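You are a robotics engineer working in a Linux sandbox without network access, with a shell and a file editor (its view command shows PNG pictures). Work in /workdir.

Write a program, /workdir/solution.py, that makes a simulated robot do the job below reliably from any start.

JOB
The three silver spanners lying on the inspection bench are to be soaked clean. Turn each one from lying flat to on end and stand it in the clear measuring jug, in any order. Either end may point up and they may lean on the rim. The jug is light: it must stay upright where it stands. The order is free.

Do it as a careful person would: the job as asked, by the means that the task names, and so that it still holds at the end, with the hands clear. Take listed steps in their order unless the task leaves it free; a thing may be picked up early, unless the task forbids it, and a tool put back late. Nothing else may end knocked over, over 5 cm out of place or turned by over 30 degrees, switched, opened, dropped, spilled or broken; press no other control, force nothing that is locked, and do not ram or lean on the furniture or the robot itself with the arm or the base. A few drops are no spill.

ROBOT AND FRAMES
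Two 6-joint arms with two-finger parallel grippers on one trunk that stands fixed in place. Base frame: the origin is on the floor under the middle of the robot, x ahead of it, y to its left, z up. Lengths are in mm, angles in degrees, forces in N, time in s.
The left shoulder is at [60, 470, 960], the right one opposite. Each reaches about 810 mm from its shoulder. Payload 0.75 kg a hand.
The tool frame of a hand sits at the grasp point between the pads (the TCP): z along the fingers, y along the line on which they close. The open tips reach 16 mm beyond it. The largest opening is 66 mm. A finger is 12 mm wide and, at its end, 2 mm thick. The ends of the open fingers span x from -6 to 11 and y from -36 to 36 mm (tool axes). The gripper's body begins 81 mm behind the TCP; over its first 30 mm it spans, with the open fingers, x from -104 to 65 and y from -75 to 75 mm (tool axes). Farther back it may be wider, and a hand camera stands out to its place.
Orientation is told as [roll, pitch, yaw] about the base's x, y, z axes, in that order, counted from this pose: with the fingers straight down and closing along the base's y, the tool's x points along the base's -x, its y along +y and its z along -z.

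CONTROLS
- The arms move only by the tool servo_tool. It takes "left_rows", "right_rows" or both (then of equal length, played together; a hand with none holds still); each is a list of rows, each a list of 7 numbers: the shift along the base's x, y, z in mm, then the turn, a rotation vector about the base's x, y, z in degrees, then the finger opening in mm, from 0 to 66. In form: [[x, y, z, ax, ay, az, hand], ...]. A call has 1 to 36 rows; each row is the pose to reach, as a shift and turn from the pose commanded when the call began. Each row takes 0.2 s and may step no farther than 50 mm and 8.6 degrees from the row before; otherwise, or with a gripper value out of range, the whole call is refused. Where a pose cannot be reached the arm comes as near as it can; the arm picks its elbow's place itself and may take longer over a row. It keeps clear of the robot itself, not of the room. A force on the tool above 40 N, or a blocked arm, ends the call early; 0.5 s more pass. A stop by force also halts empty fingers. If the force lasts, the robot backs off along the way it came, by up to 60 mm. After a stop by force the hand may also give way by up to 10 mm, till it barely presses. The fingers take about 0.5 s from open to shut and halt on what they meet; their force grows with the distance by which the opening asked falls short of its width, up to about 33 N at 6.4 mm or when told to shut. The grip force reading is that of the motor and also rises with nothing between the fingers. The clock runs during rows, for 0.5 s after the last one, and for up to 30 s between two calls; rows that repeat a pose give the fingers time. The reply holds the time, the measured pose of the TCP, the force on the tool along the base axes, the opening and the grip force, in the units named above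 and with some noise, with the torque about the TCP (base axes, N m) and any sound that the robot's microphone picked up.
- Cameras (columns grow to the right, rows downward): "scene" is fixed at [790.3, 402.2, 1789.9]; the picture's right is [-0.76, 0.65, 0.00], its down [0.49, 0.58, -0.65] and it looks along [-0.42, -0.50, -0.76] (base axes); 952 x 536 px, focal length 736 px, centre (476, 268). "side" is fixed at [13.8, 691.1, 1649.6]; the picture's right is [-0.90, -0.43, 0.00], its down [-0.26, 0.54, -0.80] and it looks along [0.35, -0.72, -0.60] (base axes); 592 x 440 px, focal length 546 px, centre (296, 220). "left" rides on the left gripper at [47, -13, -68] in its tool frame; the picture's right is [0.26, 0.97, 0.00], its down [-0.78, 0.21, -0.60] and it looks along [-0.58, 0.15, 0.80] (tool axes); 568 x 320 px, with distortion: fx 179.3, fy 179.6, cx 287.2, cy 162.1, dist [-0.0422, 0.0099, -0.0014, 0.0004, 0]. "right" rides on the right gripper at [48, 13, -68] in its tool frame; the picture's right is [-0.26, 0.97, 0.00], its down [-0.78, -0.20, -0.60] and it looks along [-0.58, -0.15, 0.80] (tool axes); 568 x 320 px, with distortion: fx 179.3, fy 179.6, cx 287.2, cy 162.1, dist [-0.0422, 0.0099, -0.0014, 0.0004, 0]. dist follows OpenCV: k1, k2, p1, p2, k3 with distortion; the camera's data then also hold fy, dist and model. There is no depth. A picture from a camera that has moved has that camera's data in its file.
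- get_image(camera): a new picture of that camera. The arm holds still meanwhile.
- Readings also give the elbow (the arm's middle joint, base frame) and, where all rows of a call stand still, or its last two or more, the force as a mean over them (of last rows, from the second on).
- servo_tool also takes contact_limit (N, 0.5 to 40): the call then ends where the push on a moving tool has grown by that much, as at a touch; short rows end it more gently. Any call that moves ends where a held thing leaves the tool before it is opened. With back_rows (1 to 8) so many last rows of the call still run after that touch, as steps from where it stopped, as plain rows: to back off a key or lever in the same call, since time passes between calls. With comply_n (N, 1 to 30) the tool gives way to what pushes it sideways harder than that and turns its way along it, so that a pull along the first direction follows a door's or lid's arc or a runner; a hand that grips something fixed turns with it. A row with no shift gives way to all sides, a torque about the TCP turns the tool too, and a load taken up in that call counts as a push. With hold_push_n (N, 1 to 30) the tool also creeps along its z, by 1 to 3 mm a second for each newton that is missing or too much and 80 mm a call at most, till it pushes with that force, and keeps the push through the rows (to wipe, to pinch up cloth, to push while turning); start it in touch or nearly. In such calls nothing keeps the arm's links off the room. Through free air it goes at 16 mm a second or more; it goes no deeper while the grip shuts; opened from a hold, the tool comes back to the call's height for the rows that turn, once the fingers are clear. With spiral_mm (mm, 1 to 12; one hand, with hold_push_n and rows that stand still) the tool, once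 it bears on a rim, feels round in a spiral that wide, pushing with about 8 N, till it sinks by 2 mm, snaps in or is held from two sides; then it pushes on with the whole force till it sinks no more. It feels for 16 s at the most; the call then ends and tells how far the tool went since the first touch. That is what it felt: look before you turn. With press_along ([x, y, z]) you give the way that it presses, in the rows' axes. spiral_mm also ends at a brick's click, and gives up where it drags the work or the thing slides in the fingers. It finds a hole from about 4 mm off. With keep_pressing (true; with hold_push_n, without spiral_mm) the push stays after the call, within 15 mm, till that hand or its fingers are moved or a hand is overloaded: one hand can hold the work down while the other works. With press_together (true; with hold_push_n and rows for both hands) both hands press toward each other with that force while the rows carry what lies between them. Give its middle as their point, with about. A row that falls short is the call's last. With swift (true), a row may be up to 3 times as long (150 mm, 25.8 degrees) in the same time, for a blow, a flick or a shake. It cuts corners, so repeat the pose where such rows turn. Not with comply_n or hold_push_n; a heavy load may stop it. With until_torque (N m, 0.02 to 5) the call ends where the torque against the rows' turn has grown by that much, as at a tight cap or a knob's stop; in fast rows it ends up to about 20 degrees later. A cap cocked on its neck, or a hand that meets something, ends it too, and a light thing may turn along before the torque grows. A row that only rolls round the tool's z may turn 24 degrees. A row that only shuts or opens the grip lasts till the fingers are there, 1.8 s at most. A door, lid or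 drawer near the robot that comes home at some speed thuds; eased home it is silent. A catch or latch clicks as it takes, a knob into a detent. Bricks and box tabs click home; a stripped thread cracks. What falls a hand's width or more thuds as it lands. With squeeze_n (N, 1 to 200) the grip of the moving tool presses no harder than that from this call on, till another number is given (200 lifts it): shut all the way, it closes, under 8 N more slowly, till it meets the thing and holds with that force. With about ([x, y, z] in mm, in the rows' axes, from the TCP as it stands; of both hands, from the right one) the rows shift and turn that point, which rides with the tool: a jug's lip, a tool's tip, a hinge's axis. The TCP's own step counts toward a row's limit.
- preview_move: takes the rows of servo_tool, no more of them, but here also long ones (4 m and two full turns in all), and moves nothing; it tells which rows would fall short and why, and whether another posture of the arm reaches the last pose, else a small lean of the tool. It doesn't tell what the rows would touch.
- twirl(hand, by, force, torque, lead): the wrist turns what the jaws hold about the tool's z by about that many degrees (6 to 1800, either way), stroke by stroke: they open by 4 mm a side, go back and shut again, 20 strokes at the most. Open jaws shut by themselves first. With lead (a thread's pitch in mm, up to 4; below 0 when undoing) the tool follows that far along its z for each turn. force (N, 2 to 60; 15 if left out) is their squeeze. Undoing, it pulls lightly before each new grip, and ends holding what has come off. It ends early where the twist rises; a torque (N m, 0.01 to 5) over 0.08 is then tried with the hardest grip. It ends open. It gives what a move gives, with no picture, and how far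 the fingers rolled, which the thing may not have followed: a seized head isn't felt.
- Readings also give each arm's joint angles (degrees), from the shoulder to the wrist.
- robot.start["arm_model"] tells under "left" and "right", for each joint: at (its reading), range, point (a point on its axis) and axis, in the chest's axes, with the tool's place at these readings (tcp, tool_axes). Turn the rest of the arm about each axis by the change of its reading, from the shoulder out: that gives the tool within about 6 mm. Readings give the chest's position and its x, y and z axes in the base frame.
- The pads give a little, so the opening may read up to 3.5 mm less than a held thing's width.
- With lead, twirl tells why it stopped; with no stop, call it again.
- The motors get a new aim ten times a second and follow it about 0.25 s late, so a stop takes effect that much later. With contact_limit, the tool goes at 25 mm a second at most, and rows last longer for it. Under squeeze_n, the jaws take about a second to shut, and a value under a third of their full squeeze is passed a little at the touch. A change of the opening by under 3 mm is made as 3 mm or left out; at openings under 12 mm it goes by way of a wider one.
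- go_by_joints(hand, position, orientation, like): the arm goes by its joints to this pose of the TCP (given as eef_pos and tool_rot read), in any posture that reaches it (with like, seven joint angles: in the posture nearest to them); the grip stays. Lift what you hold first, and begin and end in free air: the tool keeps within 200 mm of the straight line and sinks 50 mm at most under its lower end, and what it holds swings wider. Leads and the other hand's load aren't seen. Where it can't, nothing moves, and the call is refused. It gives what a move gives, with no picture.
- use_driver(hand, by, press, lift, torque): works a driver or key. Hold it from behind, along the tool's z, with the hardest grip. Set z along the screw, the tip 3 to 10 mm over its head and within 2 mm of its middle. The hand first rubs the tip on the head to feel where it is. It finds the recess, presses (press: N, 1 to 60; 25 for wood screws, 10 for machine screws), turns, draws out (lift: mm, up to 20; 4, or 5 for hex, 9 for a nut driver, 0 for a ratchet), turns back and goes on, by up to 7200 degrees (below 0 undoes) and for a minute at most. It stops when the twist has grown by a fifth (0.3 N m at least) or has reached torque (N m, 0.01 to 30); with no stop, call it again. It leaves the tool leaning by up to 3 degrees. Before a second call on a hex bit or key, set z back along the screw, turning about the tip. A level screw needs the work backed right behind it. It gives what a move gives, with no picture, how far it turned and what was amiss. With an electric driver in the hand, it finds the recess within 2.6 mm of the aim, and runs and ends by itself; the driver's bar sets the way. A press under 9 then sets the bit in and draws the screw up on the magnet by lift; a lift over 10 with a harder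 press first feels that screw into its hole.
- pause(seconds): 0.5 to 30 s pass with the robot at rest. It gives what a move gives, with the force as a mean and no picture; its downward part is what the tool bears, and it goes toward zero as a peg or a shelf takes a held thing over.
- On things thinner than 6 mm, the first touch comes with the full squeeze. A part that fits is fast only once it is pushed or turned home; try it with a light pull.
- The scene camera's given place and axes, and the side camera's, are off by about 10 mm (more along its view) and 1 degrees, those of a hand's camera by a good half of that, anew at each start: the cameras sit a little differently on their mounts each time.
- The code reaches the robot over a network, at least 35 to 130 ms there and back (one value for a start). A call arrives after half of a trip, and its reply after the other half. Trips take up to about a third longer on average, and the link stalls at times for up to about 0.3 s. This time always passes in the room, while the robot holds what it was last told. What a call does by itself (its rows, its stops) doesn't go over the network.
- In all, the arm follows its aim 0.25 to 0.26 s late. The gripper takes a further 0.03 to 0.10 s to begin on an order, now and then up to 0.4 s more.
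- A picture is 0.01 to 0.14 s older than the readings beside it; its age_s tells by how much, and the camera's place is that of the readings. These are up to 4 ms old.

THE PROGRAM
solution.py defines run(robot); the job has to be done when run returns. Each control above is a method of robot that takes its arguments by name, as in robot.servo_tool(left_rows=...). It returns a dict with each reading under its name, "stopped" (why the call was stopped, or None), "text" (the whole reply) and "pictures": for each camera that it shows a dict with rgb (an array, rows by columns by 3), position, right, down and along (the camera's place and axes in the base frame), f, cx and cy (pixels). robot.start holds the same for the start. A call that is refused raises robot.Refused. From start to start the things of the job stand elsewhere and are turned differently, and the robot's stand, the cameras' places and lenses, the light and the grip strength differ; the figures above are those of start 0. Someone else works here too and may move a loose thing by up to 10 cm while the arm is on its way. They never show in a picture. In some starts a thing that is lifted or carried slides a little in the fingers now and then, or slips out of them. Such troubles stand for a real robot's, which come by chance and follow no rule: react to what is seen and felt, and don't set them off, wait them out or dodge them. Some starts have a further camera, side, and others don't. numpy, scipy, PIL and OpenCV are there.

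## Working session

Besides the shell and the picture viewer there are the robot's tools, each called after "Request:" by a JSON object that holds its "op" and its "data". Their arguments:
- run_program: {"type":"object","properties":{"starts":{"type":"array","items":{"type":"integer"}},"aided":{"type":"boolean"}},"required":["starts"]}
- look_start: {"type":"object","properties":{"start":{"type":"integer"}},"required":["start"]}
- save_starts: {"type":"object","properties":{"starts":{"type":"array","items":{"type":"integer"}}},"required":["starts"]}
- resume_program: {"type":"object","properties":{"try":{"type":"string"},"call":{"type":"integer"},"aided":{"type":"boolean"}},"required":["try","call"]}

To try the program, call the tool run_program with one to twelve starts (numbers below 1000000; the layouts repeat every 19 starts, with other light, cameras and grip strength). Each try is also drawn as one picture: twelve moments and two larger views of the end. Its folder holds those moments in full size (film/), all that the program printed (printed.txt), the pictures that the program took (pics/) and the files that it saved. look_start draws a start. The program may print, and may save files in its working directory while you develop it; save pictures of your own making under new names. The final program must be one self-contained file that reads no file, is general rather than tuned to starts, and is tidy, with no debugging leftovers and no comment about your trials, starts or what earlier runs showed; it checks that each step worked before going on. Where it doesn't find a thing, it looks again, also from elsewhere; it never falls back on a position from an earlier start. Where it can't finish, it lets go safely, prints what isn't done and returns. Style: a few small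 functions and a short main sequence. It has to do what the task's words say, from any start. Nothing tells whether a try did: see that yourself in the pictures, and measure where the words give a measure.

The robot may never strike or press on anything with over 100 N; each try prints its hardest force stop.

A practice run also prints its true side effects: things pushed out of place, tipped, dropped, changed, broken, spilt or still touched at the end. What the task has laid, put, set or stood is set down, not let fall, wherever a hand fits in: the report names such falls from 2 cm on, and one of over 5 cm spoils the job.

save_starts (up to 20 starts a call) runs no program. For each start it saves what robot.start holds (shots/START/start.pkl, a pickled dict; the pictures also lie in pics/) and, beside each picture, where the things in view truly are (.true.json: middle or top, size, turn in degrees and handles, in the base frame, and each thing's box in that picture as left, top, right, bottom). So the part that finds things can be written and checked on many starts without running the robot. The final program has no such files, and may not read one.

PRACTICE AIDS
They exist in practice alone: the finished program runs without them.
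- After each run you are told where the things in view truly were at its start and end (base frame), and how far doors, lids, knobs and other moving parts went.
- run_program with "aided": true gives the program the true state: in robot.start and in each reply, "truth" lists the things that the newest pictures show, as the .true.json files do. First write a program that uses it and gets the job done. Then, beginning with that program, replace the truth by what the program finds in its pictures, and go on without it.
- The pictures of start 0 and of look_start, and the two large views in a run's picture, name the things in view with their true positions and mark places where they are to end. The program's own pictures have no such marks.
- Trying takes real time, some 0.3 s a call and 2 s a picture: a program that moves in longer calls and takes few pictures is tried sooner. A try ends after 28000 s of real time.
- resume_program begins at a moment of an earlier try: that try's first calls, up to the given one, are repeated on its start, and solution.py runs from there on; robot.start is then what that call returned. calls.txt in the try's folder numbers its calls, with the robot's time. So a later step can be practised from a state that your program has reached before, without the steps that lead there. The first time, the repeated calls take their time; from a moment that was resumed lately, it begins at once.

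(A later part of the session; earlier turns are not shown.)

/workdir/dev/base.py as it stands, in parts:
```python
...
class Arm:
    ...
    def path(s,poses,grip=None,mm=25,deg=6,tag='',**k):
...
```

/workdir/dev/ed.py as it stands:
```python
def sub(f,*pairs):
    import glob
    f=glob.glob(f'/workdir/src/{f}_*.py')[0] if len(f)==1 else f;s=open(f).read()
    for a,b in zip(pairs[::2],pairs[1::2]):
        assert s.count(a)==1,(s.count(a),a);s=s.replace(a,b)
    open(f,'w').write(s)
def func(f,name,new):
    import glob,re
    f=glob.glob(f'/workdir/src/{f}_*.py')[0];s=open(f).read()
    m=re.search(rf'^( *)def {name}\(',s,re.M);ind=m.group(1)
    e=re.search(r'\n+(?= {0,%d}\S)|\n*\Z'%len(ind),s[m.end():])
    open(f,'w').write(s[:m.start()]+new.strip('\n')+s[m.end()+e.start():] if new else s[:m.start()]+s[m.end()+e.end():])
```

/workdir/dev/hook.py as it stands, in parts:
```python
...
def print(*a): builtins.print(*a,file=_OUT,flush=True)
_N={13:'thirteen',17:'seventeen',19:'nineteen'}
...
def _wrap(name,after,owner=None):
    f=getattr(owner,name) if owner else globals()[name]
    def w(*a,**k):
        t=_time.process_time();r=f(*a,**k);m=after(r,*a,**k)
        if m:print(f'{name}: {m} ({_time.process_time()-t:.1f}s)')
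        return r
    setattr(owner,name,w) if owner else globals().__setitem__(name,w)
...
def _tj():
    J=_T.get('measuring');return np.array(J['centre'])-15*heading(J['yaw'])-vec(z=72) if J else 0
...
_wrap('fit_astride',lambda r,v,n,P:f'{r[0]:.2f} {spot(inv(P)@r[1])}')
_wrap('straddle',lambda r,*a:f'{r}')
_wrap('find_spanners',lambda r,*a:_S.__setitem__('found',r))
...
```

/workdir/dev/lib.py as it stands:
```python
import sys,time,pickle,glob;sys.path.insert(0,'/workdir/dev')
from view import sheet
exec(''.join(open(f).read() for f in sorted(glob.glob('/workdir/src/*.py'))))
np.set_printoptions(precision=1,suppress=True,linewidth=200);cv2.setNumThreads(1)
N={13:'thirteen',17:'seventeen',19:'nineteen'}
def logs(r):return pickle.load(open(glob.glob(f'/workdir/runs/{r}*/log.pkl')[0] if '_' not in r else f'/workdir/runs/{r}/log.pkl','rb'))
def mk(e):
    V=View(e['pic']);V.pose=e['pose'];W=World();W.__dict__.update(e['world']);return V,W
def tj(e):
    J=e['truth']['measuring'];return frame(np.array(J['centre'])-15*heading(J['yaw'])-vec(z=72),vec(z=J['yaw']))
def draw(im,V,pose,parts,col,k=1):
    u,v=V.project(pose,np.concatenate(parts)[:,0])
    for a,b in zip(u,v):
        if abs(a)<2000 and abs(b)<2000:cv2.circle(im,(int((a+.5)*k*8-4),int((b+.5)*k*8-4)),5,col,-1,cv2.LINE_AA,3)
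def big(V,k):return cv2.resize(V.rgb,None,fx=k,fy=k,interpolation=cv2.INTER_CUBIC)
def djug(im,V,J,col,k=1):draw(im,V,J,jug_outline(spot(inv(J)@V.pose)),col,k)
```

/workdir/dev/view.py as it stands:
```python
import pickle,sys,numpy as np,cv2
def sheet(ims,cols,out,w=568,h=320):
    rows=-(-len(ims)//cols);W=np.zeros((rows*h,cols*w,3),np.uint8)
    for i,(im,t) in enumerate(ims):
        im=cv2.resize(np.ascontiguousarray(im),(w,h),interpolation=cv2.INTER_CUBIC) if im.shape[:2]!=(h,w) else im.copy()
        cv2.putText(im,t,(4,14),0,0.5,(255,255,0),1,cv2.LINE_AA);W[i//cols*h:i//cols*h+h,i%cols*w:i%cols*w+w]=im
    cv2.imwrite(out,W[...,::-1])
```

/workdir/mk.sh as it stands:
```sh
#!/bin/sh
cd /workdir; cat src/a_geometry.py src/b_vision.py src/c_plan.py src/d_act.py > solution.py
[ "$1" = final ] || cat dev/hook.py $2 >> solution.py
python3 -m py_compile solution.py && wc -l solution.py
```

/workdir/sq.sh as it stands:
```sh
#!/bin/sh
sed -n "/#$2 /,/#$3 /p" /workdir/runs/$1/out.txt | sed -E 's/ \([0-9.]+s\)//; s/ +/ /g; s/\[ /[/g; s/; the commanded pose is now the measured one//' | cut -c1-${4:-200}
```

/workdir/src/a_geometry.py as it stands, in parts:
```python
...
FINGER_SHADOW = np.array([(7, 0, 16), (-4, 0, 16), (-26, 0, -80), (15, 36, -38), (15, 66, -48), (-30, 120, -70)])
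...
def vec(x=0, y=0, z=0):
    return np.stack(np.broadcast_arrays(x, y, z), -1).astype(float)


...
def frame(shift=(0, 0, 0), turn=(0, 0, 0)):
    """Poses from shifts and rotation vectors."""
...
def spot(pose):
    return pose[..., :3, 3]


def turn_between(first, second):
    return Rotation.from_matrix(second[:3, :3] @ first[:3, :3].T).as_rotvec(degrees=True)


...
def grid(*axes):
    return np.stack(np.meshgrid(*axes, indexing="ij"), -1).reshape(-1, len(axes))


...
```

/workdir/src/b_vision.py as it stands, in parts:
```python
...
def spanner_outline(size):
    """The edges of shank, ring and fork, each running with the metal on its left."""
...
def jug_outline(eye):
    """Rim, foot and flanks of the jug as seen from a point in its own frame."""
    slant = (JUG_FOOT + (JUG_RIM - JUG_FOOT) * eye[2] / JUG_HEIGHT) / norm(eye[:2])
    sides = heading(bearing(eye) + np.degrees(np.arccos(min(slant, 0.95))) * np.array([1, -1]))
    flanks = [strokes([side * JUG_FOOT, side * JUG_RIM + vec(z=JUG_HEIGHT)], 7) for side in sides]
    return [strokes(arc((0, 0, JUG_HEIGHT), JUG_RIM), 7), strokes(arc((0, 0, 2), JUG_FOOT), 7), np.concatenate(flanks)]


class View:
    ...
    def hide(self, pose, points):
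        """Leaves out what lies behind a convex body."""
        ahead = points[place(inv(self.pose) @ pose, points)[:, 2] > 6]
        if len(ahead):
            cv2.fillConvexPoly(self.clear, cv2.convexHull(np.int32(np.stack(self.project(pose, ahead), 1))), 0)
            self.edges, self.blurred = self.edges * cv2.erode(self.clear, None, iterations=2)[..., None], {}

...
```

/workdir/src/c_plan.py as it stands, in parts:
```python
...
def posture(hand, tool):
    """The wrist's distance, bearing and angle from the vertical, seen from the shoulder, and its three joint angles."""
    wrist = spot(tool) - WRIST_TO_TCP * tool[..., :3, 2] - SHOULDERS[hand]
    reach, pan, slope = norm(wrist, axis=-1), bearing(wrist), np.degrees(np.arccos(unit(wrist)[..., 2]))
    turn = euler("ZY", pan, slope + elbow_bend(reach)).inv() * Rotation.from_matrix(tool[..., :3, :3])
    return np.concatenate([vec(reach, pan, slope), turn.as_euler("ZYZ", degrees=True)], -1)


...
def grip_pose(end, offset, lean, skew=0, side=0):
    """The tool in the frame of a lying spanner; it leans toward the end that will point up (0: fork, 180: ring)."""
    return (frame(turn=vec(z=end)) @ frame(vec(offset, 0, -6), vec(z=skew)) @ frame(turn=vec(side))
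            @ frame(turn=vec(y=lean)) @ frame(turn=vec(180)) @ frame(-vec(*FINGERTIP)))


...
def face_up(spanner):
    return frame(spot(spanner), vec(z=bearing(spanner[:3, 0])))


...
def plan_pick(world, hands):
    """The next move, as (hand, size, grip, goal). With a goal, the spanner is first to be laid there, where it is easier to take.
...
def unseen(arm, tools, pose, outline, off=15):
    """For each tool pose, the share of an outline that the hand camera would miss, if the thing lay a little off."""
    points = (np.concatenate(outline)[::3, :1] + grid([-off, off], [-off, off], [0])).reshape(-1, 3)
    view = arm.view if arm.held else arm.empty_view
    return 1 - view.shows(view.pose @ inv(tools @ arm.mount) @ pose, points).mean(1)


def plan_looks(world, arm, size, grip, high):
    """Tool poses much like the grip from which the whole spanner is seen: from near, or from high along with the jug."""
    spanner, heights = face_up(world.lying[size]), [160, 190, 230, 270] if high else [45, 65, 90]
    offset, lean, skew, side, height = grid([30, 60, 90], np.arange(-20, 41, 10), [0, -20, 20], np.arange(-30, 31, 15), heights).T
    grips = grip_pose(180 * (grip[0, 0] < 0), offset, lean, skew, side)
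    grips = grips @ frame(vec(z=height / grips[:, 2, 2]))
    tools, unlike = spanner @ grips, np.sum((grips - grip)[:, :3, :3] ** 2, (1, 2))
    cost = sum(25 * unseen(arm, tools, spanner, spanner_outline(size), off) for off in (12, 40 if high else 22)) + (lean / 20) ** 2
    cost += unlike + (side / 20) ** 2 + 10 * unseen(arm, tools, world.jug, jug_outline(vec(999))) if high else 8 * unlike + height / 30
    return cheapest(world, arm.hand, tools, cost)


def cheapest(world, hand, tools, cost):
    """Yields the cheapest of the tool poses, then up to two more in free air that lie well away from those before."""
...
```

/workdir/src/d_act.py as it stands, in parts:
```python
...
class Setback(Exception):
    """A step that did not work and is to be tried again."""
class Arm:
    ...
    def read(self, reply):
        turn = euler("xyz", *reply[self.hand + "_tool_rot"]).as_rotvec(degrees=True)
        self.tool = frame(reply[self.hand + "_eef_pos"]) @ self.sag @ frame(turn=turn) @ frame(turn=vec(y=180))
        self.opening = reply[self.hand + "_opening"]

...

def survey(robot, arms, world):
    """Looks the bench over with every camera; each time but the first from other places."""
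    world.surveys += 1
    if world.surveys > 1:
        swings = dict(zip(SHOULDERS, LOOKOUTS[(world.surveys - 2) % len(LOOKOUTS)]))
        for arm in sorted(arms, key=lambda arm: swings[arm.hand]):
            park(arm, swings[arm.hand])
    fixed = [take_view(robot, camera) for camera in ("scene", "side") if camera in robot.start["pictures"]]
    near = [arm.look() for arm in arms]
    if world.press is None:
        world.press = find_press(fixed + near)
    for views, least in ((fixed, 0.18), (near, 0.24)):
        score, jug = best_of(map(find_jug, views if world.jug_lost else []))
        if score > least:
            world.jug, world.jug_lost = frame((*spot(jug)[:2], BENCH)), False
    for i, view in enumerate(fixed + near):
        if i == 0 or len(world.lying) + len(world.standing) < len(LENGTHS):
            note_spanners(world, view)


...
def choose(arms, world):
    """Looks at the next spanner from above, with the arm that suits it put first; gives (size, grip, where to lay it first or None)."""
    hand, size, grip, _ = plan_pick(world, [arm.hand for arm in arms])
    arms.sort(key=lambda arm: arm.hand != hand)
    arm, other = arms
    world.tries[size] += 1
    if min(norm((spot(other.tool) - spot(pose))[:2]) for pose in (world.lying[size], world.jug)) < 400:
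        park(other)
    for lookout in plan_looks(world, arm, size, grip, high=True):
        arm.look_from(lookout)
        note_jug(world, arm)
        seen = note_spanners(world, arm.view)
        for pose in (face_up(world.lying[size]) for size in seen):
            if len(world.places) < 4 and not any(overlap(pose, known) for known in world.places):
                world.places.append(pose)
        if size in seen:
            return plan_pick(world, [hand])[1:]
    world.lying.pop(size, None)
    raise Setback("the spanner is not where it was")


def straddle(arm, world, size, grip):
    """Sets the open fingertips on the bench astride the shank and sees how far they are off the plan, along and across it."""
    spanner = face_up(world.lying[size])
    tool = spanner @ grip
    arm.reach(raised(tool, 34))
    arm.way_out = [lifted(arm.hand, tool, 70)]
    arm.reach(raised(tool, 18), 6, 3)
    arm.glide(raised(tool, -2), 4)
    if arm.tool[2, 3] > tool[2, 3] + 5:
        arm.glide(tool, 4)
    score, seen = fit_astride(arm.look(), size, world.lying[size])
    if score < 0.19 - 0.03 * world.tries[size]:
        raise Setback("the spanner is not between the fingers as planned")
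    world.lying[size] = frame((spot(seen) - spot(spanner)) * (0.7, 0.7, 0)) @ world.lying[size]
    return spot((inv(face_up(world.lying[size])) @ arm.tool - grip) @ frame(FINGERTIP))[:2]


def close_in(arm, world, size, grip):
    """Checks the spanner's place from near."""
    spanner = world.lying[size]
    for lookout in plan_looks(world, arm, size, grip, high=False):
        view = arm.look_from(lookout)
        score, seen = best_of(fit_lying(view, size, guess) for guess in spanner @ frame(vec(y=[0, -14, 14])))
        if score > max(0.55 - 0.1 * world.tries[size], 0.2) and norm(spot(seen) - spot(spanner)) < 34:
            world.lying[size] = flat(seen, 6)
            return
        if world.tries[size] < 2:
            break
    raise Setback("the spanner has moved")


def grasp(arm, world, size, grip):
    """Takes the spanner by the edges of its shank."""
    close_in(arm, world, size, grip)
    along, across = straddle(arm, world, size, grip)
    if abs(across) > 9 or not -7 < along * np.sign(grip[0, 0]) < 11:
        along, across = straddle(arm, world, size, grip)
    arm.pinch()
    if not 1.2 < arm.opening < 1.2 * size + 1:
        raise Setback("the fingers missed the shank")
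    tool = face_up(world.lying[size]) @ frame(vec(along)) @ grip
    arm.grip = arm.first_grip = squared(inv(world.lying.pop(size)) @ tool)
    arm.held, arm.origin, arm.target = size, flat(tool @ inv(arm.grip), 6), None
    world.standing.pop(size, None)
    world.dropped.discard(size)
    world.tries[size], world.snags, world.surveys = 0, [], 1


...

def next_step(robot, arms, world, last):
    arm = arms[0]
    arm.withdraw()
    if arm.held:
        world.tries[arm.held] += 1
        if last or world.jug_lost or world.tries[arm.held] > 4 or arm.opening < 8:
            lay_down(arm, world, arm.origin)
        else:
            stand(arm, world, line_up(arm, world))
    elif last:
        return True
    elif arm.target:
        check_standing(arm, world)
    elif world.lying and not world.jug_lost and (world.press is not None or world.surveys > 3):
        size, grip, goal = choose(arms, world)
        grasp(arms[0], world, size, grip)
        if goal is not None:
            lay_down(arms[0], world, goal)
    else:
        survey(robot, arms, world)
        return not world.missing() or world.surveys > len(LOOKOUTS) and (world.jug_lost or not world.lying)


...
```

View /tmp/s.png

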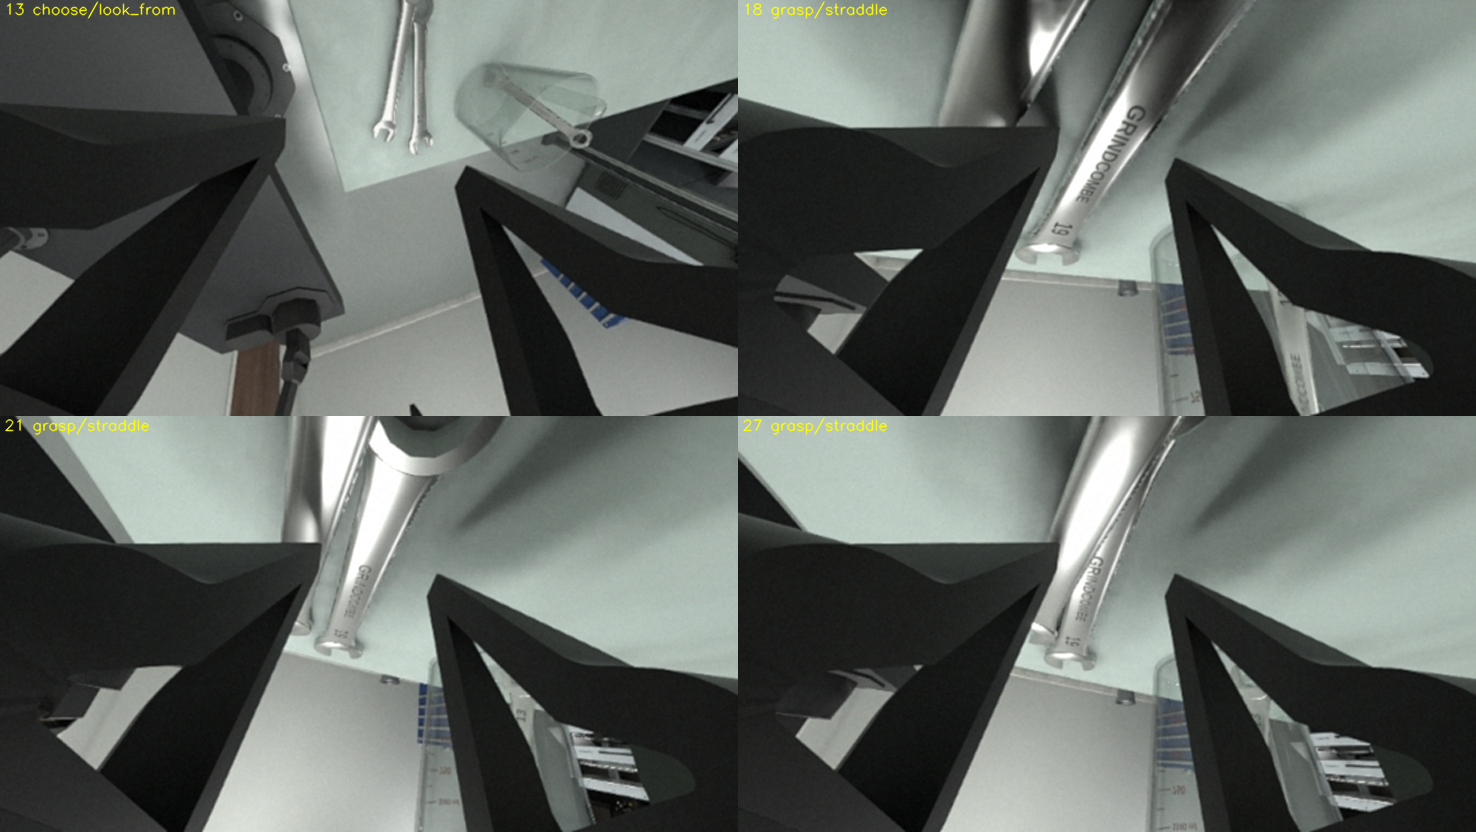

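```bash
cd /workdir; for f in runs/031*/out.txt; do echo $(basename $(dirname $f)) $(grep -o -E '(left|right) q.*mount.*\]' $f | sed -E 's/q\[[^]]*\] mount//; s/ +/ /g; s/eft|ight//; s/\.[0-9]?( |\])/\1/g'); done; grep -h '^straddle:' runs/031*/out.txt | sed -E 's/straddle: //; s/\(.*//; s/ +/ /g' | tr -d '\n'; echo; grep -h '^straddle:' runs/026*/out.txt | sed -E 's/straddle: //; s/\(.*//; s/ +/ /g' | tr -d '\n'
```

```text
031_start200 l 0.42 [ 35 -10 -63 ] r 0.52 [ 49 15 -78] l 0.52 [ 34 -10 -63] l 0.50 [ 34 -11 -63] l 0.46 [ 33 -10 -63] l 0.46 [ 33 -10 -63]
031_start302 r 0.49 [ 43 12 -58] l 0.30 [ 40 -13 -63] r 0.49 [ 43 12 -58] r 0.42 [ 45 12 -56] r 0.40 [ 45 12 -56] r 0.36 [ 45 12 -57]
031_start303 l 0.46 [ 46 -8 -68] r 0.50 [ 45 13 -62] l 0.50 [ 46 -8 -68] l 0.37 [ 44 -8 -69] l 0.49 [ 44 -8 -70] l 0.40 [ 43 -9 -69]
031_start304 r 0.54 [ 51 11 -71] l 0.33 [ 50 -14 -70] r 0.42 [ 51 12 -70] r 0.42 [ 54 11 -68] r 0.36 [ 53 12 -67] r 0.36 [ 53 12 -67]
031_start305 l 0.29 [ 49 -15 -72] r 0.49 [ 48 9 -66] l 0.50 [ 49 -15 -73] l 0.39 [ 46 -16 -77] l 0.43 [ 45 -15 -74] l 0.43 [ 45 -15 -74]
031_start306 r 0.50 [ 38 13 -63] l 0.21 [ 47 -11 -62] r 0.53 [ 38 13 -63] r 0.17 [ 37 11 -54] r 0.28 [ 41 15 -60] r 0.28 [ 41 15 -60]
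031_start5 r 0.51 [ 39 20 -64] l 0.28 [ 45 -8 -64] r 0.51 [ 39 20 -64 ] r 0.20 [ 37 27 -62] r 0.19 [ 38 25 -64] r 0.37 [ 39 13 -66]
031_start7 l 0.48 [ 44 -10 -66] r 0.48 [ 52 11 -72] l 0.50 [ 44 -10 -66] l 0.23 [ 42 -13 -70] l 0.33 [ 41 -11 -67] l 0.33 [ 41 -11 -67]
[-3.4 1.6] [-7.8 6.6] [-3.7 4.2] [-2.2 2.3] [-6. 5.9] [5.2 6.1] [-9. 4.4] [2.7 1.7] [-10.8 6.7] [-9.6 1.3] [ 4.7 -8.4] [ 2.7 -8.6] [-1.5 -4.9] [-3.6 0.3] [-5.7 2.2] [3.6 1.5] [ 0.9 -4. ] [-3.1 0.1] [ 2.6 -5.1] [ 0.2 -2.8] [-1.8 -3.6] [ 0.9 -6.3] [1.5 0.4] [2.4 1.7] [-3.7 -5. ] [-4.8 -1.9] [3.2 2.8] [-1.8 -1.6] [-2.1 0.4] [ 1.9 -0.4] [-1.3 1.7] [-2.3 1.6] [-4.6 -1.7] [-4.5 -0. ] [ 1.3 -6.5] [-4.9 -1.9] [3.6 3.6] [-11. 1.9] [-7.5 -4.1] [ 0. -3.1] [ 2.2 -1.1] [-5.7 0.3] [-1.4 0.1] 
[0.8 3.3] [6.1 0.2] [ 5.5 -1.8] [ 6.5 -1.1] [ 7.1 -2.6] [3.6 2.2] [1.5 1.5] [1.3 4.2] [-0.8 4.3] [-4.5 -1.1] [-6.2 1.4] [-0.2 1.7] [-1.5 1.2] [7.4 2.3] [-0.7 -1.8] [-3.8 -1.4] [5.6 3.2] [6.6 2.8] [-3.7 1.4] [-10.2 2.7] [2.4 1.4] [-1.1 -2.1] [0. 1.1] [2.9 0.8] [ 2.9 -3.4] [ 6.6 -4.3] [-3.3 -2.1] 
```

```bash
cd /workdir; cat > /tmp/e.py <<'E'
import sys;sys.path.insert(0,'/workdir/dev')
from ed import *
func('c','plan_looks','''
def over_spanner(world, size, grip, skews, heights):
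    """Tool poses over a lying spanner, and how unlike the grip each is turned."""
    offset, lean, skew, side, height = grid([30, 60, 90], range(-20, 41, 10), skews, range(-30, 31, 15), heights).T
    grips = grip_pose(180 * (grip[0, 0] < 0), offset, lean, skew, side)
    grips = grips @ frame(vec(z=height / grips[:, 2, 2]))
    return face_up(world.lying[size]) @ grips, np.sum((grips - grip)[:, :3, :3] ** 2, (1, 2))


def plan_high_looks(world, arm, size, grip):
    """Tool poses from which the spanner is seen with plenty of bench around it, and the jug too."""
    tools, unlike = over_spanner(world, size, grip, [0, -20, 20, -50, 50, -80, 80], [160, 190, 230, 270])
    cost = sum(25 * unseen(arm, tools, world.lying[size], spanner_outline(size), off) for off in (15, 50))
    cost += 10 * unseen(arm, tools, world.jug, jug_outline(vec(999))) + unlike + 9 * np.sum(tools[:, :2, 2] ** 2, 1)
    return cheapest(world, arm.hand, tools, cost)


def plan_near_looks(world, arm, size, grip):
    """Tool poses much like the grip, so that the arm errs the same way, from which the whole spanner is seen."""
    tools, unlike = over_spanner(world, size, grip, [0, -20, 20], [45, 65, 90])
    cost = 40 * unseen(arm, tools, world.lying[size], spanner_outline(size)) + 8 * unlike + 9 * np.sum(tools[:, :2, 2] ** 2, 1)
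    return cheapest(world, arm.hand, tools, cost + norm(spot(tools - face_up(world.lying[size]) @ grip), axis=1) / 30)
''')
sub('d','plan_looks(world, arm, size, grip, high=True)','plan_high_looks(world, arm, size, grip)',
'plan_looks(world, arm, size, grip, high=False)','plan_near_looks(world, arm, size, grip)',
'''    world.lying.pop(size, None)
''','''    world.lying.pop(size, None)
    survey(arms, world)
''','def survey(robot, arms, world):','def survey(arms, world):',
'''    world.surveys += 1
''','''    robot = arms[0].robot
    world.surveys += 1
''','''        survey(robot, arms, world)''','''        survey(arms, world)''','def next_step(robot, arms,','def next_step(arms,','next_step(robot, arms,','next_step(arms,',
'''        raise Setback("the fingers missed''','''        world.bumps.append(spot(arm.tool))
        raise Setback("the fingers missed''',
'''        self.opening = reply[self.hand + "_opening"]''','''        self.opening, self.push = reply[self.hand + "_opening"], reply[self.hand + "_ft_force"][2]''',
'''tool[2, 3] + 5:''','''tool[2, 3] + 5 and arm.push < 18:''')
sub('/workdir/dev/hook.py',"_wrap('straddle'","_wrap('fit_standing',lambda r,v,n,P,J:f\"{r[0]:.2f} {norm(spot(P)+_tj()-_T[_N[n]]['centre']):.0f}->{norm(spot(r[1])+_tj()-_T[_N[n]]['centre']):.0f}\" if _T else f'{r[0]:.2f}')\n_wrap('straddle'")
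E
python3 /tmp/e.py; ./mk.sh; grep -h 'grasp/straddle' runs/031*/out.txt runs/026*/out.txt | sed -E 's/.* n([0-9]+) d.*p\[.* ([0-9]+)\] F\[.* (-?[0-9]+)\] o.*/\1:\2:\3/' | tr '\n' ' '
cd dev; cat > t_hl.py <<'E'
from lib import *
class A:pass
for r in sys.argv[1:]:
    L=logs(r);i=2;e=L[i];V,W=mk(e);a=A();a.hand=e['hand'];a.held=None;a.mount=inv(e['tool'])@e['pose']
    for side in (1,-1):V.hide(e['tool'],(FINGER_SHADOW+vec(y=21))*(1,side,1))
    a.empty_view=V;h,s,g,_=plan_pick(W,[a.hand]);t=time.time();T=next(plan_high_looks(W,a,s,g));t=time.time()-t
    G=inv(face_up(W.lying[s]))@T;N_=inv(face_up(W.lying[s]))@next(plan_near_looks(W,a,s,g))
    print(r,h,s,spot(G).round(),turn_between(g,G).round(),posture(h,T).round(),[unseen(a,T[None],W.lying[s],spanner_outline(s),o)[0].round(2) for o in (15,50)],unseen(a,T[None],W.jug,jug_outline(vec(999)))[0].round(2),f'{t:.1f}s near',spot(N_-g).round(),turn_between(g,N_).round())
E
export OMP_NUM_THREADS=1; echo; python3 t_hl.py 031_start{200,302,303,305,306} 024_start4 | sed 's/np.float64//g; s/  */ /g'
```

```text
1208 solution.py
5:877:11 6:877:15 5:880:13 5:890:19 4:890:28 5:888:18 3:888:21 6:890:23 4:890:24 5:886:17 3:886:23 5:882:16 2:882:16 5:878:10 5:877:12 5:880:12 5:880:14 6:880:14 2:880:17 5:880:13 5:876:10 6:876:14 5:876:10 6:879:19 6:876:11 5:884:22 3:884:29 5:884:21 3:884:28 6:885:17 3:884:26 5:884:16 3:884:22 6:874:11 6:875:7 5:877:5 6:874:8 5:879:13 6:878:21 5:879:13 6:883:5 2:875:2 5:879:18 5:882:20 2:882:25 6:876:6 6:877:15 5:880:17 2:880:19 6:883:23 2:884:1 5:879:5 6:876:16 5:876:15 5:876:14 6:876:13 5:877:5 5:876:10 6:876:14 6:878:12 5:878:5 5:878:11 5:878:11 5:878:9 5:878:12 5:876:9 5:876:9 5:876:10 5:876:15 5:876:14 6:876:16 5:876:9 5:880:12 5:879:17 5:880:11 2:880:14 4:881:1 6:876:16 5:877:16 5:877:11 6:876:15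 6:884:20 3:884:24 5:877:12 6:876:13 6:875:9 6:874:8 6:873:5 5:876:10 
031_start200 left 13 [-112. -73. 279.] [ 18. 17. -17.] [496. -65. 40. 11. 94. 46.] [(0.0), (0.0)] 0.09 0.1s near [-19. 0. 45.] [ 0. 10. -0.]
031_start302 right 13 [134. 16. 280.] [ 5. -26. 20.] [533. 43. 44. 9. 103. -63.] [(0.0), (0.0)] 0.0 0.1s near [43. -0. 46.] [ -0. -16. 0.]
031_start303 left 13 [-82. -73. 279.] [ 19. 25. -16.] [448. -69. 32. 11. 95. 44.] [(0.0), (0.0)] 0.0 0.1s near [-28. -0. 45.] [0. 8. 0.]
031_start305 left 13 [-82. -73. 279.] [ 18. 17. -17.] [542. -76. 46. 13. 100. 34.] [(0.0), (0.0)] 0.0 0.2s near [-19. -0. 45.] [ 0. 10. 0.]
031_start306 right 13 [134. 16. 280.] [ 5. -26. 20.] [488. 53. 38. 2. 96. -10.] [(0.0), (0.0)] 0.03 0.1s near [43. -0. 46.] [ 0. -16. 0.]
024_start4 left 13 [-82. -73. 279.] [ 17. 9. -18.] [529. -61. 44. 10. 95. 51.] [(0.0), (0.0)] 0.0 0.1s near [-21. -0. 45.] [0. 2. 0.]
```

Request:
{"op": "run_program", "data": {"starts": [310,311,312,313,314,315,316,317], "aided": true}}

```text
start 310: the program ran to its end; ended at 339 s after 173 calls; force stops 0; side effects: none; picture: runs/032_start310/film.png
truly, at the start (base frame, mm): nineteen millimetre spanner middle [440.0, 0.0, 865.0], turned -90.0 degrees; measuring jug middle [565.0, -40.0, 932.0], turned 0.0 degrees; seventeen millimetre spanner middle [380.0, 0.0, 865.0], turned -90.0 degrees; thirteen millimetre spanner middle [320.0, 0.0, 864.0], turned -90.0 degrees; press lever middle [452.0, 306.0, 1180.0], turned to -0.0 degrees (shut 0.0, open 100.0); press ram middle [410.0, 250.0, 1052.0], slid to -0.0 (shut 0.0, open 60.0); oil can middle [410.0, 550.0, 953.0], turned -15.0 degrees; rubber stamp middle [600.0, 430.0, 899.0], turned -10.0 degrees; steel end plug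 middle [545.0, 315.0, 871.0], turned 50.0 degrees; oil pad tin middle [585.0, 560.0, 870.0], turned -90.0 degrees
truly, at the end (base frame, mm): nineteen millimetre spanner middle [548.0, -67.0, 956.0], turned 141.0 degrees; measuring jug middle [557.0, -46.0, 932.0], turned 7.0 degrees; seventeen millimetre spanner middle [559.0, -49.0, 952.0], turned 34.0 degrees; thirteen millimetre spanner middle [552.0, -37.0, 941.0], turned 40.0 degrees; press lever middle [452.0, 306.0, 1180.0], turned to -0.0 degrees (shut 0.0, open 100.0); press ram middle [410.0, 250.0, 1052.0], slid to -0.0 (shut 0.0, open 60.0); oil can middle [410.0, 550.0, 953.0], turned -15.0 degrees
truly, parts that move: press lever turns from 0 (shut) to 100 (open) degrees: -0 at the start, -0 to -0 on the way, -0 at the end; press ram slides from 0 (shut) to 60 (open) mm: -0 at the start, -0 to -0 on the way, -0 at the end; jaw drawer slides from 0 (shut) to 380 (open) mm: 0 at the start, 0 to 0 on the way, 0 at the end

start 311: the program ran to its end; ended at 390 s after 282 calls; force stops 1, the hardest at 40 N; side effects: jug was pushed out of place; spanner is still touched; picture: runs/032_start311/film.png
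truly, at the start (base frame, mm): nineteen millimetre spanner middle [390.0, 150.0, 865.0], turned -90.0 degrees; measuring jug middle [515.0, 110.0, 932.0], turned 0.0 degrees; seventeen millimetre spanner middle [330.0, 150.0, 865.0], turned -90.0 degrees; thirteen millimetre spanner middle [270.0, 150.0, 864.0], turned -90.0 degrees; press ram middle [360.0, 400.0, 1052.0], slid to -0.0 (shut 0.0, open 60.0); press lever middle [402.0, 456.0, 1180.0], turned to -0.0 degrees (shut 0.0, open 100.0); steel end plug middle [500.0, 320.0, 871.0], turned -90.0 degrees; steel end plug middle [510.0, 390.0, 871.0], turned -20.0 degrees; steel end plug middle [495.0, 465.0, 871.0], turned 50.0 degrees
truly, at the end (base frame, mm): nineteen millimetre spanner middle [201.0, 140.0, 905.0], turned 109.0 degrees; measuring jug middle [508.0, 47.0, 932.0], turned 60.0 degrees; seventeen millimetre spanner middle [516.0, 28.0, 950.0], turned -174.0 degrees; thirteen millimetre spanner middle [493.0, 42.0, 938.0], turned 14.0 degrees; press ram middle [360.0, 400.0, 1052.0], slid to -0.0 (shut 0.0, open 60.0); steel end plug middle [500.0, 320.0, 871.0], turned -90.0 degrees; steel end plug middle [510.0, 390.0, 871.0], turned -20.0 degrees
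truly, parts that move: press ram slides from 0 (shut) to 60 (open) mm: -0 at the start, -0 to -0 on the way, -0 at the end; press lever turns from 0 (shut) to 100 (open) degrees: -0 at the start, -0 to -0 on the way, -0 at the end; jaw drawer slides from 0 (shut) to 380 (open) mm: 0 at the start, 0 to 0 on the way, 0 at the end; toggle clamp bar turns from -3 (shut) to 100 (open) degrees: 81.1 at the start, 81.1 to 81.1 on the way, 81.1 at the end

start 312: the program ran to its end; ended at 413 s after 213 calls; force stops 0; side effects: none; picture: runs/032_start312/film.png
truly, at the start (base frame, mm): nineteen millimetre spanner middle [440.0, -50.0, 865.0], turned -90.0 degrees; measuring jug middle [565.0, -90.0, 932.0], turned 0.0 degrees; seventeen millimetre spanner middle [380.0, -50.0, 865.0], turned -90.0 degrees; thirteen millimetre spanner middle [320.0, -50.0, 864.0], turned -90.0 degrees; press lever middle [452.0, 256.0, 1180.0], turned to -0.0 degrees (shut 0.0, open 100.0); oil can middle [410.0, 500.0, 953.0], turned -15.0 degrees; press ram middle [410.0, 200.0, 1052.0], slid to -0.0 (shut 0.0, open 60.0); oil pad tin middle [585.0, 510.0, 870.0], turned -90.0 degrees; rubber stamp middle [600.0, 380.0, 899.0], turned -10.0 degrees
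truly, at the end (base frame, mm): nineteen millimetre spanner middle [559.0, -95.0, 963.0], turned 62.0 degrees; measuring jug middle [559.0, -96.0, 932.0], turned 3.0 degrees; seventeen millimetre spanner middle [554.0, -92.0, 952.0], turned 34.0 degrees; thirteen millimetre spanner middle [555.0, -86.0, 942.0], turned 52.0 degrees; oil can middle [410.0, 500.0, 953.0], turned -15.0 degrees; press lever middle [452.0, 256.0, 1180.0], turned to -0.0 degrees (shut 0.0, open 100.0); press ram middle [410.0, 200.0, 1052.0], slid to -0.0 (shut 0.0, open 60.0)
truly, parts that move: press lever turns from 0 (shut) to 100 (open) degrees: -0 at the start, -0 to -0 on the way, -0 at the end; press ram slides from 0 (shut) to 60 (open) mm: -0 at the start, -0 to -0 on the way, -0 at the end; jaw drawer slides from 0 (shut) to 380 (open) mm: 0 at the start, 0 to 0 on the way, 0 at the end

start 313: the program ran to its end; ended at 317 s after 153 calls; force stops 0; side effects: none; picture: runs/032_start313/film.png
truly, at the start (base frame, mm): nineteen millimetre spanner middle [390.0, -50.0, 865.0], turned -90.0 degrees; measuring jug middle [515.0, -90.0, 932.0], turned 0.0 degrees; seventeen millimetre spanner middle [330.0, -50.0, 865.0], turned -90.0 degrees; thirteen millimetre spanner middle [270.0, -50.0, 864.0], turned -90.0 degrees; press lever middle [402.0, 256.0, 1180.0], turned to -0.0 degrees (shut 0.0, open 100.0); oil can middle [360.0, 500.0, 953.0], turned -15.0 degrees; press ram middle [360.0, 200.0, 1052.0], slid to -0.0 (shut 0.0, open 60.0); oil pad tin middle [535.0, 510.0, 870.0], turned -90.0 degrees; rubber stamp middle [550.0, 380.0, 899.0], turned -10.0 degrees; steel end plug middle [495.0, 265.0, 871.0], turned 50.0 degrees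; degreaser spray bottle trigger middle [680.0, 551.0, 1040.0], turned to -0.0 degrees (shut 0.0, open 20.0); degreaser spray bottle middle [680.0, 520.0, 972.0], turned -90.0 degrees
truly, at the end (base frame, mm): nineteen millimetre spanner middle [511.0, -81.0, 958.0], turned -155.0 degrees; measuring jug middle [515.0, -90.0, 932.0], turned 0.0 degrees; seventeen millimetre spanner middle [521.0, -89.0, 952.0], turned 43.0 degrees; thirteen millimetre spanner middle [501.0, -63.0, 946.0], turned 70.0 degrees; oil can middle [360.0, 500.0, 953.0], turned -15.0 degrees; press lever middle [402.0, 256.0, 1180.0], turned to -0.0 degrees (shut 0.0, open 100.0); press ram middle [360.0, 200.0, 1052.0], slid to -0.0 (shut 0.0, open 60.0)
truly, parts that move: press lever turns from 0 (shut) to 100 (open) degrees: -0 at the start, -0 to -0 on the way, -0 at the end; press ram slides from 0 (shut) to 60 (open) mm: -0 at the start, -0 to -0 on the way, -0 at the end; degreaser spray bottle trigger turns from 0 (shut) to 20 (open) degrees: -0 at the start, -0 to -0 on the way, -0 at the end; jaw drawer slides from 0 (shut) to 380 (open) mm: 0 at the start, 0 to 0 on the way, 0 at the end

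start 314: the program ran to its end; ended at 289 s after 145 calls; force stops 0; side effects: none; picture: runs/032_start314/film.png
truly, at the start (base frame, mm): nineteen millimetre spanner middle [440.0, 50.0, 865.0], turned -90.0 degrees; measuring jug middle [565.0, 10.0, 932.0], turned 0.0 degrees; seventeen millimetre spanner middle [380.0, 50.0, 865.0], turned -90.0 degrees; thirteen millimetre spanner middle [320.0, 50.0, 864.0], turned -90.0 degrees; press ram middle [410.0, 300.0, 1052.0], slid to -0.0 (shut 0.0, open 60.0); press lever middle [452.0, 356.0, 1180.0], turned to -0.0 degrees (shut 0.0, open 100.0); steel end plug middle [550.0, 220.0, 871.0], turned -90.0 degrees
truly, at the end (base frame, mm): nineteen millimetre spanner middle [555.0, 9.0, 959.0], turned 144.0 degrees; measuring jug middle [561.0, 14.0, 932.0], turned -6.0 degrees; seventeen millimetre spanner middle [554.0, 3.0, 950.0], turned 119.0 degrees; thirteen millimetre spanner middle [568.0, 6.0, 945.0], turned 141.0 degrees; press lever middle [452.0, 356.0, 1180.0], turned to -0.0 degrees (shut 0.0, open 100.0); press ram middle [410.0, 300.0, 1052.0], slid to -0.0 (shut 0.0, open 60.0); oil can middle [410.0, 600.0, 953.0], turned -15.0 degrees
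truly, parts that move: press ram slides from 0 (shut) to 60 (open) mm: -0 at the start, -0 to -0 on the way, -0 at the end; press lever turns from 0 (shut) to 100 (open) degrees: -0 at the start, -0 to -0 on the way, -0 at the end; jaw drawer slides from 0 (shut) to 380 (open) mm: 0 at the start, 0 to 0 on the way, 0 at the end

start 315: the program ran to its end; ended at 453 s after 229 calls; force stops 0; side effects: none; picture: runs/032_start315/film.png
truly, at the start (base frame, mm): nineteen millimetre spanner middle [390.0, 0.0, 865.0], turned -90.0 degrees; measuring jug middle [515.0, -40.0, 932.0], turned 0.0 degrees; seventeen millimetre spanner middle [330.0, 0.0, 865.0], turned -90.0 degrees; thirteen millimetre spanner middle [270.0, 0.0, 864.0], turned -90.0 degrees; press lever middle [402.0, 306.0, 1180.0], turned to -0.0 degrees (shut 0.0, open 100.0); press ram middle [360.0, 250.0, 1052.0], slid to -0.0 (shut 0.0, open 60.0); oil can middle [360.0, 550.0, 953.0], turned -15.0 degrees; rubber stamp middle [550.0, 430.0, 899.0], turned -10.0 degrees; steel end plug middle [495.0, 315.0, 871.0], turned 50.0 degrees; oil pad tin middle [535.0, 560.0, 870.0], turned -90.0 degrees; degreaser spray bottle trigger middle [680.0, 601.0, 1040.0], turned to -0.0 degrees (shut 0.0, open 20.0); steel end plug middle [510.0, 240.0, 871.0], turned -20.0 degrees
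truly, at the end (base frame, mm): nineteen millimetre spanner middle [507.0, -58.0, 956.0], turned 153.0 degrees; measuring jug middle [513.0, -40.0, 932.0], turned -1.0 degrees; seventeen millimetre spanner middle [514.0, -41.0, 950.0], turned 157.0 degrees; thirteen millimetre spanner middle [522.0, -34.0, 945.0], turned 43.0 degrees; press lever middle [402.0, 306.0, 1180.0], turned to -0.0 degrees (shut 0.0, open 100.0); press ram middle [360.0, 250.0, 1052.0], slid to -0.0 (shut 0.0, open 60.0); oil can middle [360.0, 550.0, 953.0], turned -15.0 degrees
truly, parts that move: press lever turns from 0 (shut) to 100 (open) degrees: -0 at the start, -0 to -0 on the way, -0 at the end; press ram slides from 0 (shut) to 60 (open) mm: -0 at the start, -0 to -0 on the way, -0 at the end; degreaser spray bottle trigger turns from 0 (shut) to 20 (open) degrees: -0 at the start, -0 to -0 on the way, -0 at the end; jaw drawer slides from 0 (shut) to 380 (open) mm: 0 at the start, 0 to 0 on the way, 0 at the end

start 316: the program ran to its end; ended at 355 s after 181 calls; force stops 0; side effects: none; picture: runs/032_start316/film.png
truly, at the start (base frame, mm): nineteen millimetre spanner middle [440.0, -50.0, 865.0], turned -90.0 degrees; measuring jug middle [565.0, -90.0, 932.0], turned 0.0 degrees; seventeen millimetre spanner middle [380.0, -50.0, 865.0], turned -90.0 degrees; thirteen millimetre spanner middle [320.0, -50.0, 864.0], turned -90.0 degrees; press lever middle [452.0, 256.0, 1180.0], turned to -0.0 degrees (shut 0.0, open 100.0); oil can middle [410.0, 500.0, 953.0], turned -15.0 degrees; press ram middle [410.0, 200.0, 1052.0], slid to -0.0 (shut 0.0, open 60.0); oil pad tin middle [585.0, 510.0, 870.0], turned -90.0 degrees;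 rubber stamp middle [600.0, 380.0, 899.0], turned -10.0 degrees
truly, at the end (base frame, mm): nineteen millimetre spanner middle [570.0, -90.0, 966.0], turned 67.0 degrees; measuring jug middle [566.0, -90.0, 932.0], turned 1.0 degrees; seventeen millimetre spanner middle [562.0, -83.0, 952.0], turned 17.0 degrees; thirteen millimetre spanner middle [562.0, -85.0, 941.0], turned 43.0 degrees; oil can middle [410.0, 500.0, 953.0], turned -15.0 degrees; press lever middle [452.0, 256.0, 1180.0], turned to -0.0 degrees (shut 0.0, open 100.0); press ram middle [410.0, 200.0, 1052.0], slid to -0.0 (shut 0.0, open 60.0)
truly, parts that move: press lever turns from 0 (shut) to 100 (open) degrees: -0 at the start, -0 to -0 on the way, -0 at the end; press ram slides from 0 (shut) to 60 (open) mm: -0 at the start, -0 to -0 on the way, -0 at the end; jaw drawer slides from 0 (shut) to 380 (open) mm: 0 at the start, 0 to 0 on the way, 0 at the end

start 317: the program ran to its end; ended at 450 s after 220 calls; force stops 0; side effects: spanner on the floor; picture: runs/032_start317/film.png
truly, at the start (base frame, mm): nineteen millimetre spanner middle [390.0, 150.0, 865.0], turned -90.0 degrees; measuring jug middle [515.0, 110.0, 932.0], turned 0.0 degrees; seventeen millimetre spanner middle [330.0, 150.0, 865.0], turned -90.0 degrees; thirteen millimetre spanner middle [270.0, 150.0, 864.0], turned -90.0 degrees; press ram middle [360.0, 400.0, 1052.0], slid to -0.0 (shut 0.0, open 60.0); press lever middle [402.0, 456.0, 1180.0], turned to -0.0 degrees (shut 0.0, open 100.0); steel end plug middle [500.0, 320.0, 871.0], turned -90.0 degrees; steel end plug middle [510.0, 390.0, 871.0], turned -20.0 degrees; steel end plug middle [495.0, 465.0, 871.0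], turned 50.0 degrees
truly, at the end (base frame, mm): nineteen millimetre spanner middle [547.0, -430.0, 5.0], turned 15.0 degrees; measuring jug middle [506.0, 113.0, 932.0], turned 4.0 degrees; seventeen millimetre spanner middle [497.0, 99.0, 950.0], turned 135.0 degrees; thirteen millimetre spanner middle [505.0, 91.0, 943.0], turned 59.0 degrees; press ram middle [360.0, 400.0, 1052.0], slid to -0.0 (shut 0.0, open 60.0); press lever middle [402.0, 456.0, 1180.0], turned to -0.0 degrees (shut 0.0, open 100.0); oil can middle [360.0, 700.0, 953.0], turned -15.0 degrees; steel end plug middle [495.0, 465.0, 871.0], turned 50.0 degrees
truly, parts that move: press ram slides from 0 (shut) to 60 (open) mm: -0 at the start, -0 to -0 on the way, -0 at the end; press lever turns from 0 (shut) to 100 (open) degrees: -0 at the start, -0 to -0 on the way, -0 at the end; jaw drawer slides from 0 (shut) to 380 (open) mm: 0 at the start, 0 to 0 on the way, 0 at the end
```

```bash
cd /workdir; cat > br.sh <<'E'
#!/bin/sh
for f in /workdir/runs/$1*/out.txt; do echo "== $(basename $(dirname $f))"; grep -E -e '^(Trying|Trace|  File|[A-Za-z]*Error|Not|seat:|fit_standing)' -e 'measu' -e 'stopped' $f | grep -v -e 'again: the spanner slipped' -e 'again: stopped' | sed -E 's/ \([0-9.]+s\)//; s/ +/ /g; s/\[ /[/g; s/ [0-9]+s / /; s/ [lr] n[0-9]+ d\[[^]]*\] p\[[^]]*\] F\[[^]]*\] o[0-9.]+//; s/; the commanded pose is now the measured one//; s/stopped in row.*held thing left the tool/SLIP/; s/stopped in row.*limit at/STOP/; s/\(the readings.*stop\)//; s/ jugz.*//; /SLIP/!s/ \[(thirt|seven|ninet)[^]]*\][^]]*\]//g; s/Trying again: the /!/; s/seat: True/seat/; s/fit_standing:/fs/' | uniq | tr '\n' ';'; echo; done
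E
chmod +x br.sh; ./br.sh 032
```

```text
== 032_start310
seat high -5 true 4.0; #41 withdraw/reach [measu [564 -42 932] y0 t0 z0];fs 0.36 7->2;seat high 0 true 3.0; #82 withdraw/set_jaws [measu [562 -45 932] y3 t0 z0];fs 0.28 9->5; #152 lower/seat [measu [558 -46 932] y6 t0 z0];seat high 1 true 1.0;fs 0.25 5->3;
== 032_start311
 #16 grasp/pinch STOP 40 N ; #44 stand/lower [measu [517 111 932] y0 t0 z0]; #45 lower/seat [measu [519 111 932] y-1 t0 z0];seat high 12 true 3.0;!spanner did not reach the jug's floor;seat high 12 true 3.0;fs 0.15 25->5; #104 lower/seat [measu [516 112 933] y-2 t0 z0];seat high -11 true 2.0;fs 0.23 10->3; #130 lay_down/reach [measu [508 47 932] y60 t0 z0];!arm did not get there;Not done: standing the 19 mm spanner in the jug;
== 032_start312
seat high -5 true 3.0;fs 0.39 2->3;!spanner has moved;seat high -3 true 2.0; #94 withdraw/set_jaws [measu [563 -92 932] y-1 t0 z0];fs 0.29 11->7;seat high 9 true 21.0;!spanner did not reach the jug's floor; #161 withdraw/reach [measu [561 -94 932] y0 t0 z0]; #177 lower/seat [measu [559 -95 932] y2 t0 z0];seat high 14 true 23.0;!spanner did not reach the jug's floor;seat high 14 true 24.0;fs 0.15 14->30;
== 032_start313
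seat high -4 true 4.0;fs 0.37 7->2;seat high 3 true 2.0;fs 0.31 13->2;!spanner has moved;seat high 2 true 4.0;fs 0.25 10->8;
== 032_start314
seat high -4 true 5.0; #44 withdraw/set_jaws [measu [561 13 933] y-6 t0 z0];fs 0.36 6->1;seat high -0 true 2.0;fs 0.26 11->3;seat high -3 true 3.0;fs 0.24 13->9;
== 032_start315
seat high -4 true 3.0;fs 0.43 4->3;seat high -0 true 3.0;fs 0.21 21->2;!spanner has moved;seat high 12 true 19.0;!spanner did not reach the jug's floor;seat high -4 true 3.0;fs 0.29 10->4;
== 032_start316
seat high -5 true 3.0;fs 0.34 20->5;seat high -3 true 3.0; #79 withdraw/set_jaws [measu [566 -89 932] y0 t0 z0];fs 0.20 15->6;seat high 19 true 21.0;!spanner did not reach the jug's floor; #160 lower/seat [measu [566 -90 932] y0 t0 z0];seat high 11 true 16.0;fs 0.19 15->16;
== 032_start317
seat high 7 true 4.0;fs 0.13 38->47; #68 lower/seat [measu [514 108 933] y3 t0 z0];seat high 0 true 1.0; #71 withdraw/set_jaws [measu [514 107 933] y4 t0 z0];fs 0.23 23->2; #96 look_from/travel SLIP [ninet [357 160 865] y-58 t179 z-2]; #129 lower/seat [measu [510 110 932] y3 t0 z0];seat high 23 true 36.0;!spanner did not reach the jug's floor; #149 lower/seat [measu [506 113 932] y4 t0 z0];seat high 22 true 28.0;!spanner did not reach the jug's floor; #158 line_up/travel SLIP [ninet [547 -430 5] y15 t179 z-862];fs 0.18 1089->1089;!spanner is not where it was;Not done: standing the 19 mm spanner in the jug;
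```

```bash
cd /workdir; ./sq.sh 032_start311 110 137 | grep -v -E 'pic |fit_lying|set_jaws' | cut -c1-210; grep -c 'did not get there' runs/032_start311/out.txt
```

```text
 #111 221s look_from/travel l n3 d[12 59 -50 0 0 0 42] p[477 206 1108] F[16 -7 6] o42.0 
 #112 222s travel/reach l n1 d[-1 -2 -8 0 0 0 42] p[476 206 1101] F[16 -6 6] o42.0 
look: view 24 left q[474. -24. 52. -27. 55. -135.]
note_jug: True [-3.8 1.3 0. ] score 0.24 z -5 sag [-0.2 3.4]
fit_standing: 0.23 10->3
plan_pick: left 19 tip[-38. 0. -6.] lean28 az180 side0 
 #115 238s look_from/travel l n36 d[-82 82 46 -21 67 135 42] p[389 287 1160] F[-15 6 -13] o42.0 
 #116 238s travel/reach l n2 d[5 1 -13 4 -2 2 42] p[396 290 1148] F[7 -1 8] o42.0 
look: view 25 left q[532. -23. 44. -10. 104. 66.]
note_jug: True [2. -2.5 0. ] score 0.24 z -3 sag [0.2 3.3]
note_spanners: 0.94/191 -> 19:[0.8 4. 1. ] y91F
plan_pick: left 19 tip[38. 0. -6.] lean44 az0 side0 drag to [271.9 148. 866. ]
 #119 250s look_from/travel l n9 d[7 -100 -227 -20 0 3 42] p[401 191 924] F[3 -1 7] o42.0 
look: view 26 left q[406. -28. 71. -34. 51. 80.]
 #122 253s straddle/reach l n6 d[-5 -60 -14 -14 0 -2 42] p[395 132 908] F[0 1 4] o42.0 
 #123 254s straddle/reach l n3 d[1 -2 -15 0 0 0 42] p[397 130 894] F[3 0 6] o42.0 
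 #124 256s grasp/straddle l n6 d[-1 1 -22 0 0 0 42] p[396 130 874] F[2 1 9] o41.6 
look: view 27 left q[397. -31. 82. -63. 43. 106.]
fit_astride: 0.22 [4.1 1.4 5.4]
straddle: [-3.5 1. ]
 #126 260s grasp/pinch l n12 d[0 0 0 0 0 0 0] p[397 130 874] F[2 1 9] o18.4 [ninet [408 94 865] y-86 t1 z-2]
 #127 261s next_step/lay_down l n3 d[0 0 18 0 0 0 0] p[394 133 874] F[-1 0 -6] o18.4 [ninet [404 96 865] y-86 t1 z-2]
 #128 262s next_step/lay_down l n3 d[3 -2 18 -1 -2 0 0] p[394 132 883] F[2 0 -10] o18.4 [ninet [404 95 875] y-86 t1 z8]
 #129 263s next_step/lay_down l n2 d[4 -1 9 -1 -1 0 0] p[396 130 890] F[-1 -1 -10] o18.4 [ninet [406 93 882] y-86 t1 z15]
 #130 269s lay_down/reach l n30 d[-124 -25 8 0 -1 -179 0] p[309 110 915] F[-3 3 0] o18.4 [ninet [275 135 901] y138 t7 z33] [measu [508 47 932] y60 t0 z0] [seven [516 28 950] y-174 t56 z2] [thirt [493 
 #131 270s lay_down/reach l n8 d[-37 -4 -16 5 -4 -45 0] p[303 108 913] F[5 -7 3] o18.4 [ninet [271 137 899] y133 t5 z31]
 #132 271s lay_down/reach l n7 d[-31 -3 -15 5 -3 -40 0] p[301 107 912] F[-2 2 0] o18.4 [ninet [269 136 898] y132 t5 z31]
Trying again: the arm did not get there
 #133 272s withdraw/reach l n7 d[-29 -2 32 -2 -10 -39 0] p[299 107 912] F[-7 11 -1] o18.4 [ninet [268 136 899] y132 t5 z31]
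 #134 272s withdraw/reach l n7 d[-27 -1 32 -2 -10 -39 0] p[297 106 912] F[4 -5 2] o18.4 [ninet [266 135 898] y132 t5 z30]
 #135 273s withdraw/reach l n7 d[-26 -1 32 -2 -10 -38 0] p[296 105 912] F[-6 11 -2] o18.4 
Trying again: the arm did not get there
 #136 274s withdraw/reach l n7 d[-24 0 33 -2 -9 -38 0] p[295 104 912] F[-10 15 -4] o18.4 [ninet [264 134 898] y131 t4 z30]
 #137 275s withdraw/reach l n7 d[-23 1 33 -2 -9 -38 0] p[293 103 912] F[2 -3 0] o18.4 [ninet [263 133 898] y130 t4 z30]
51
```

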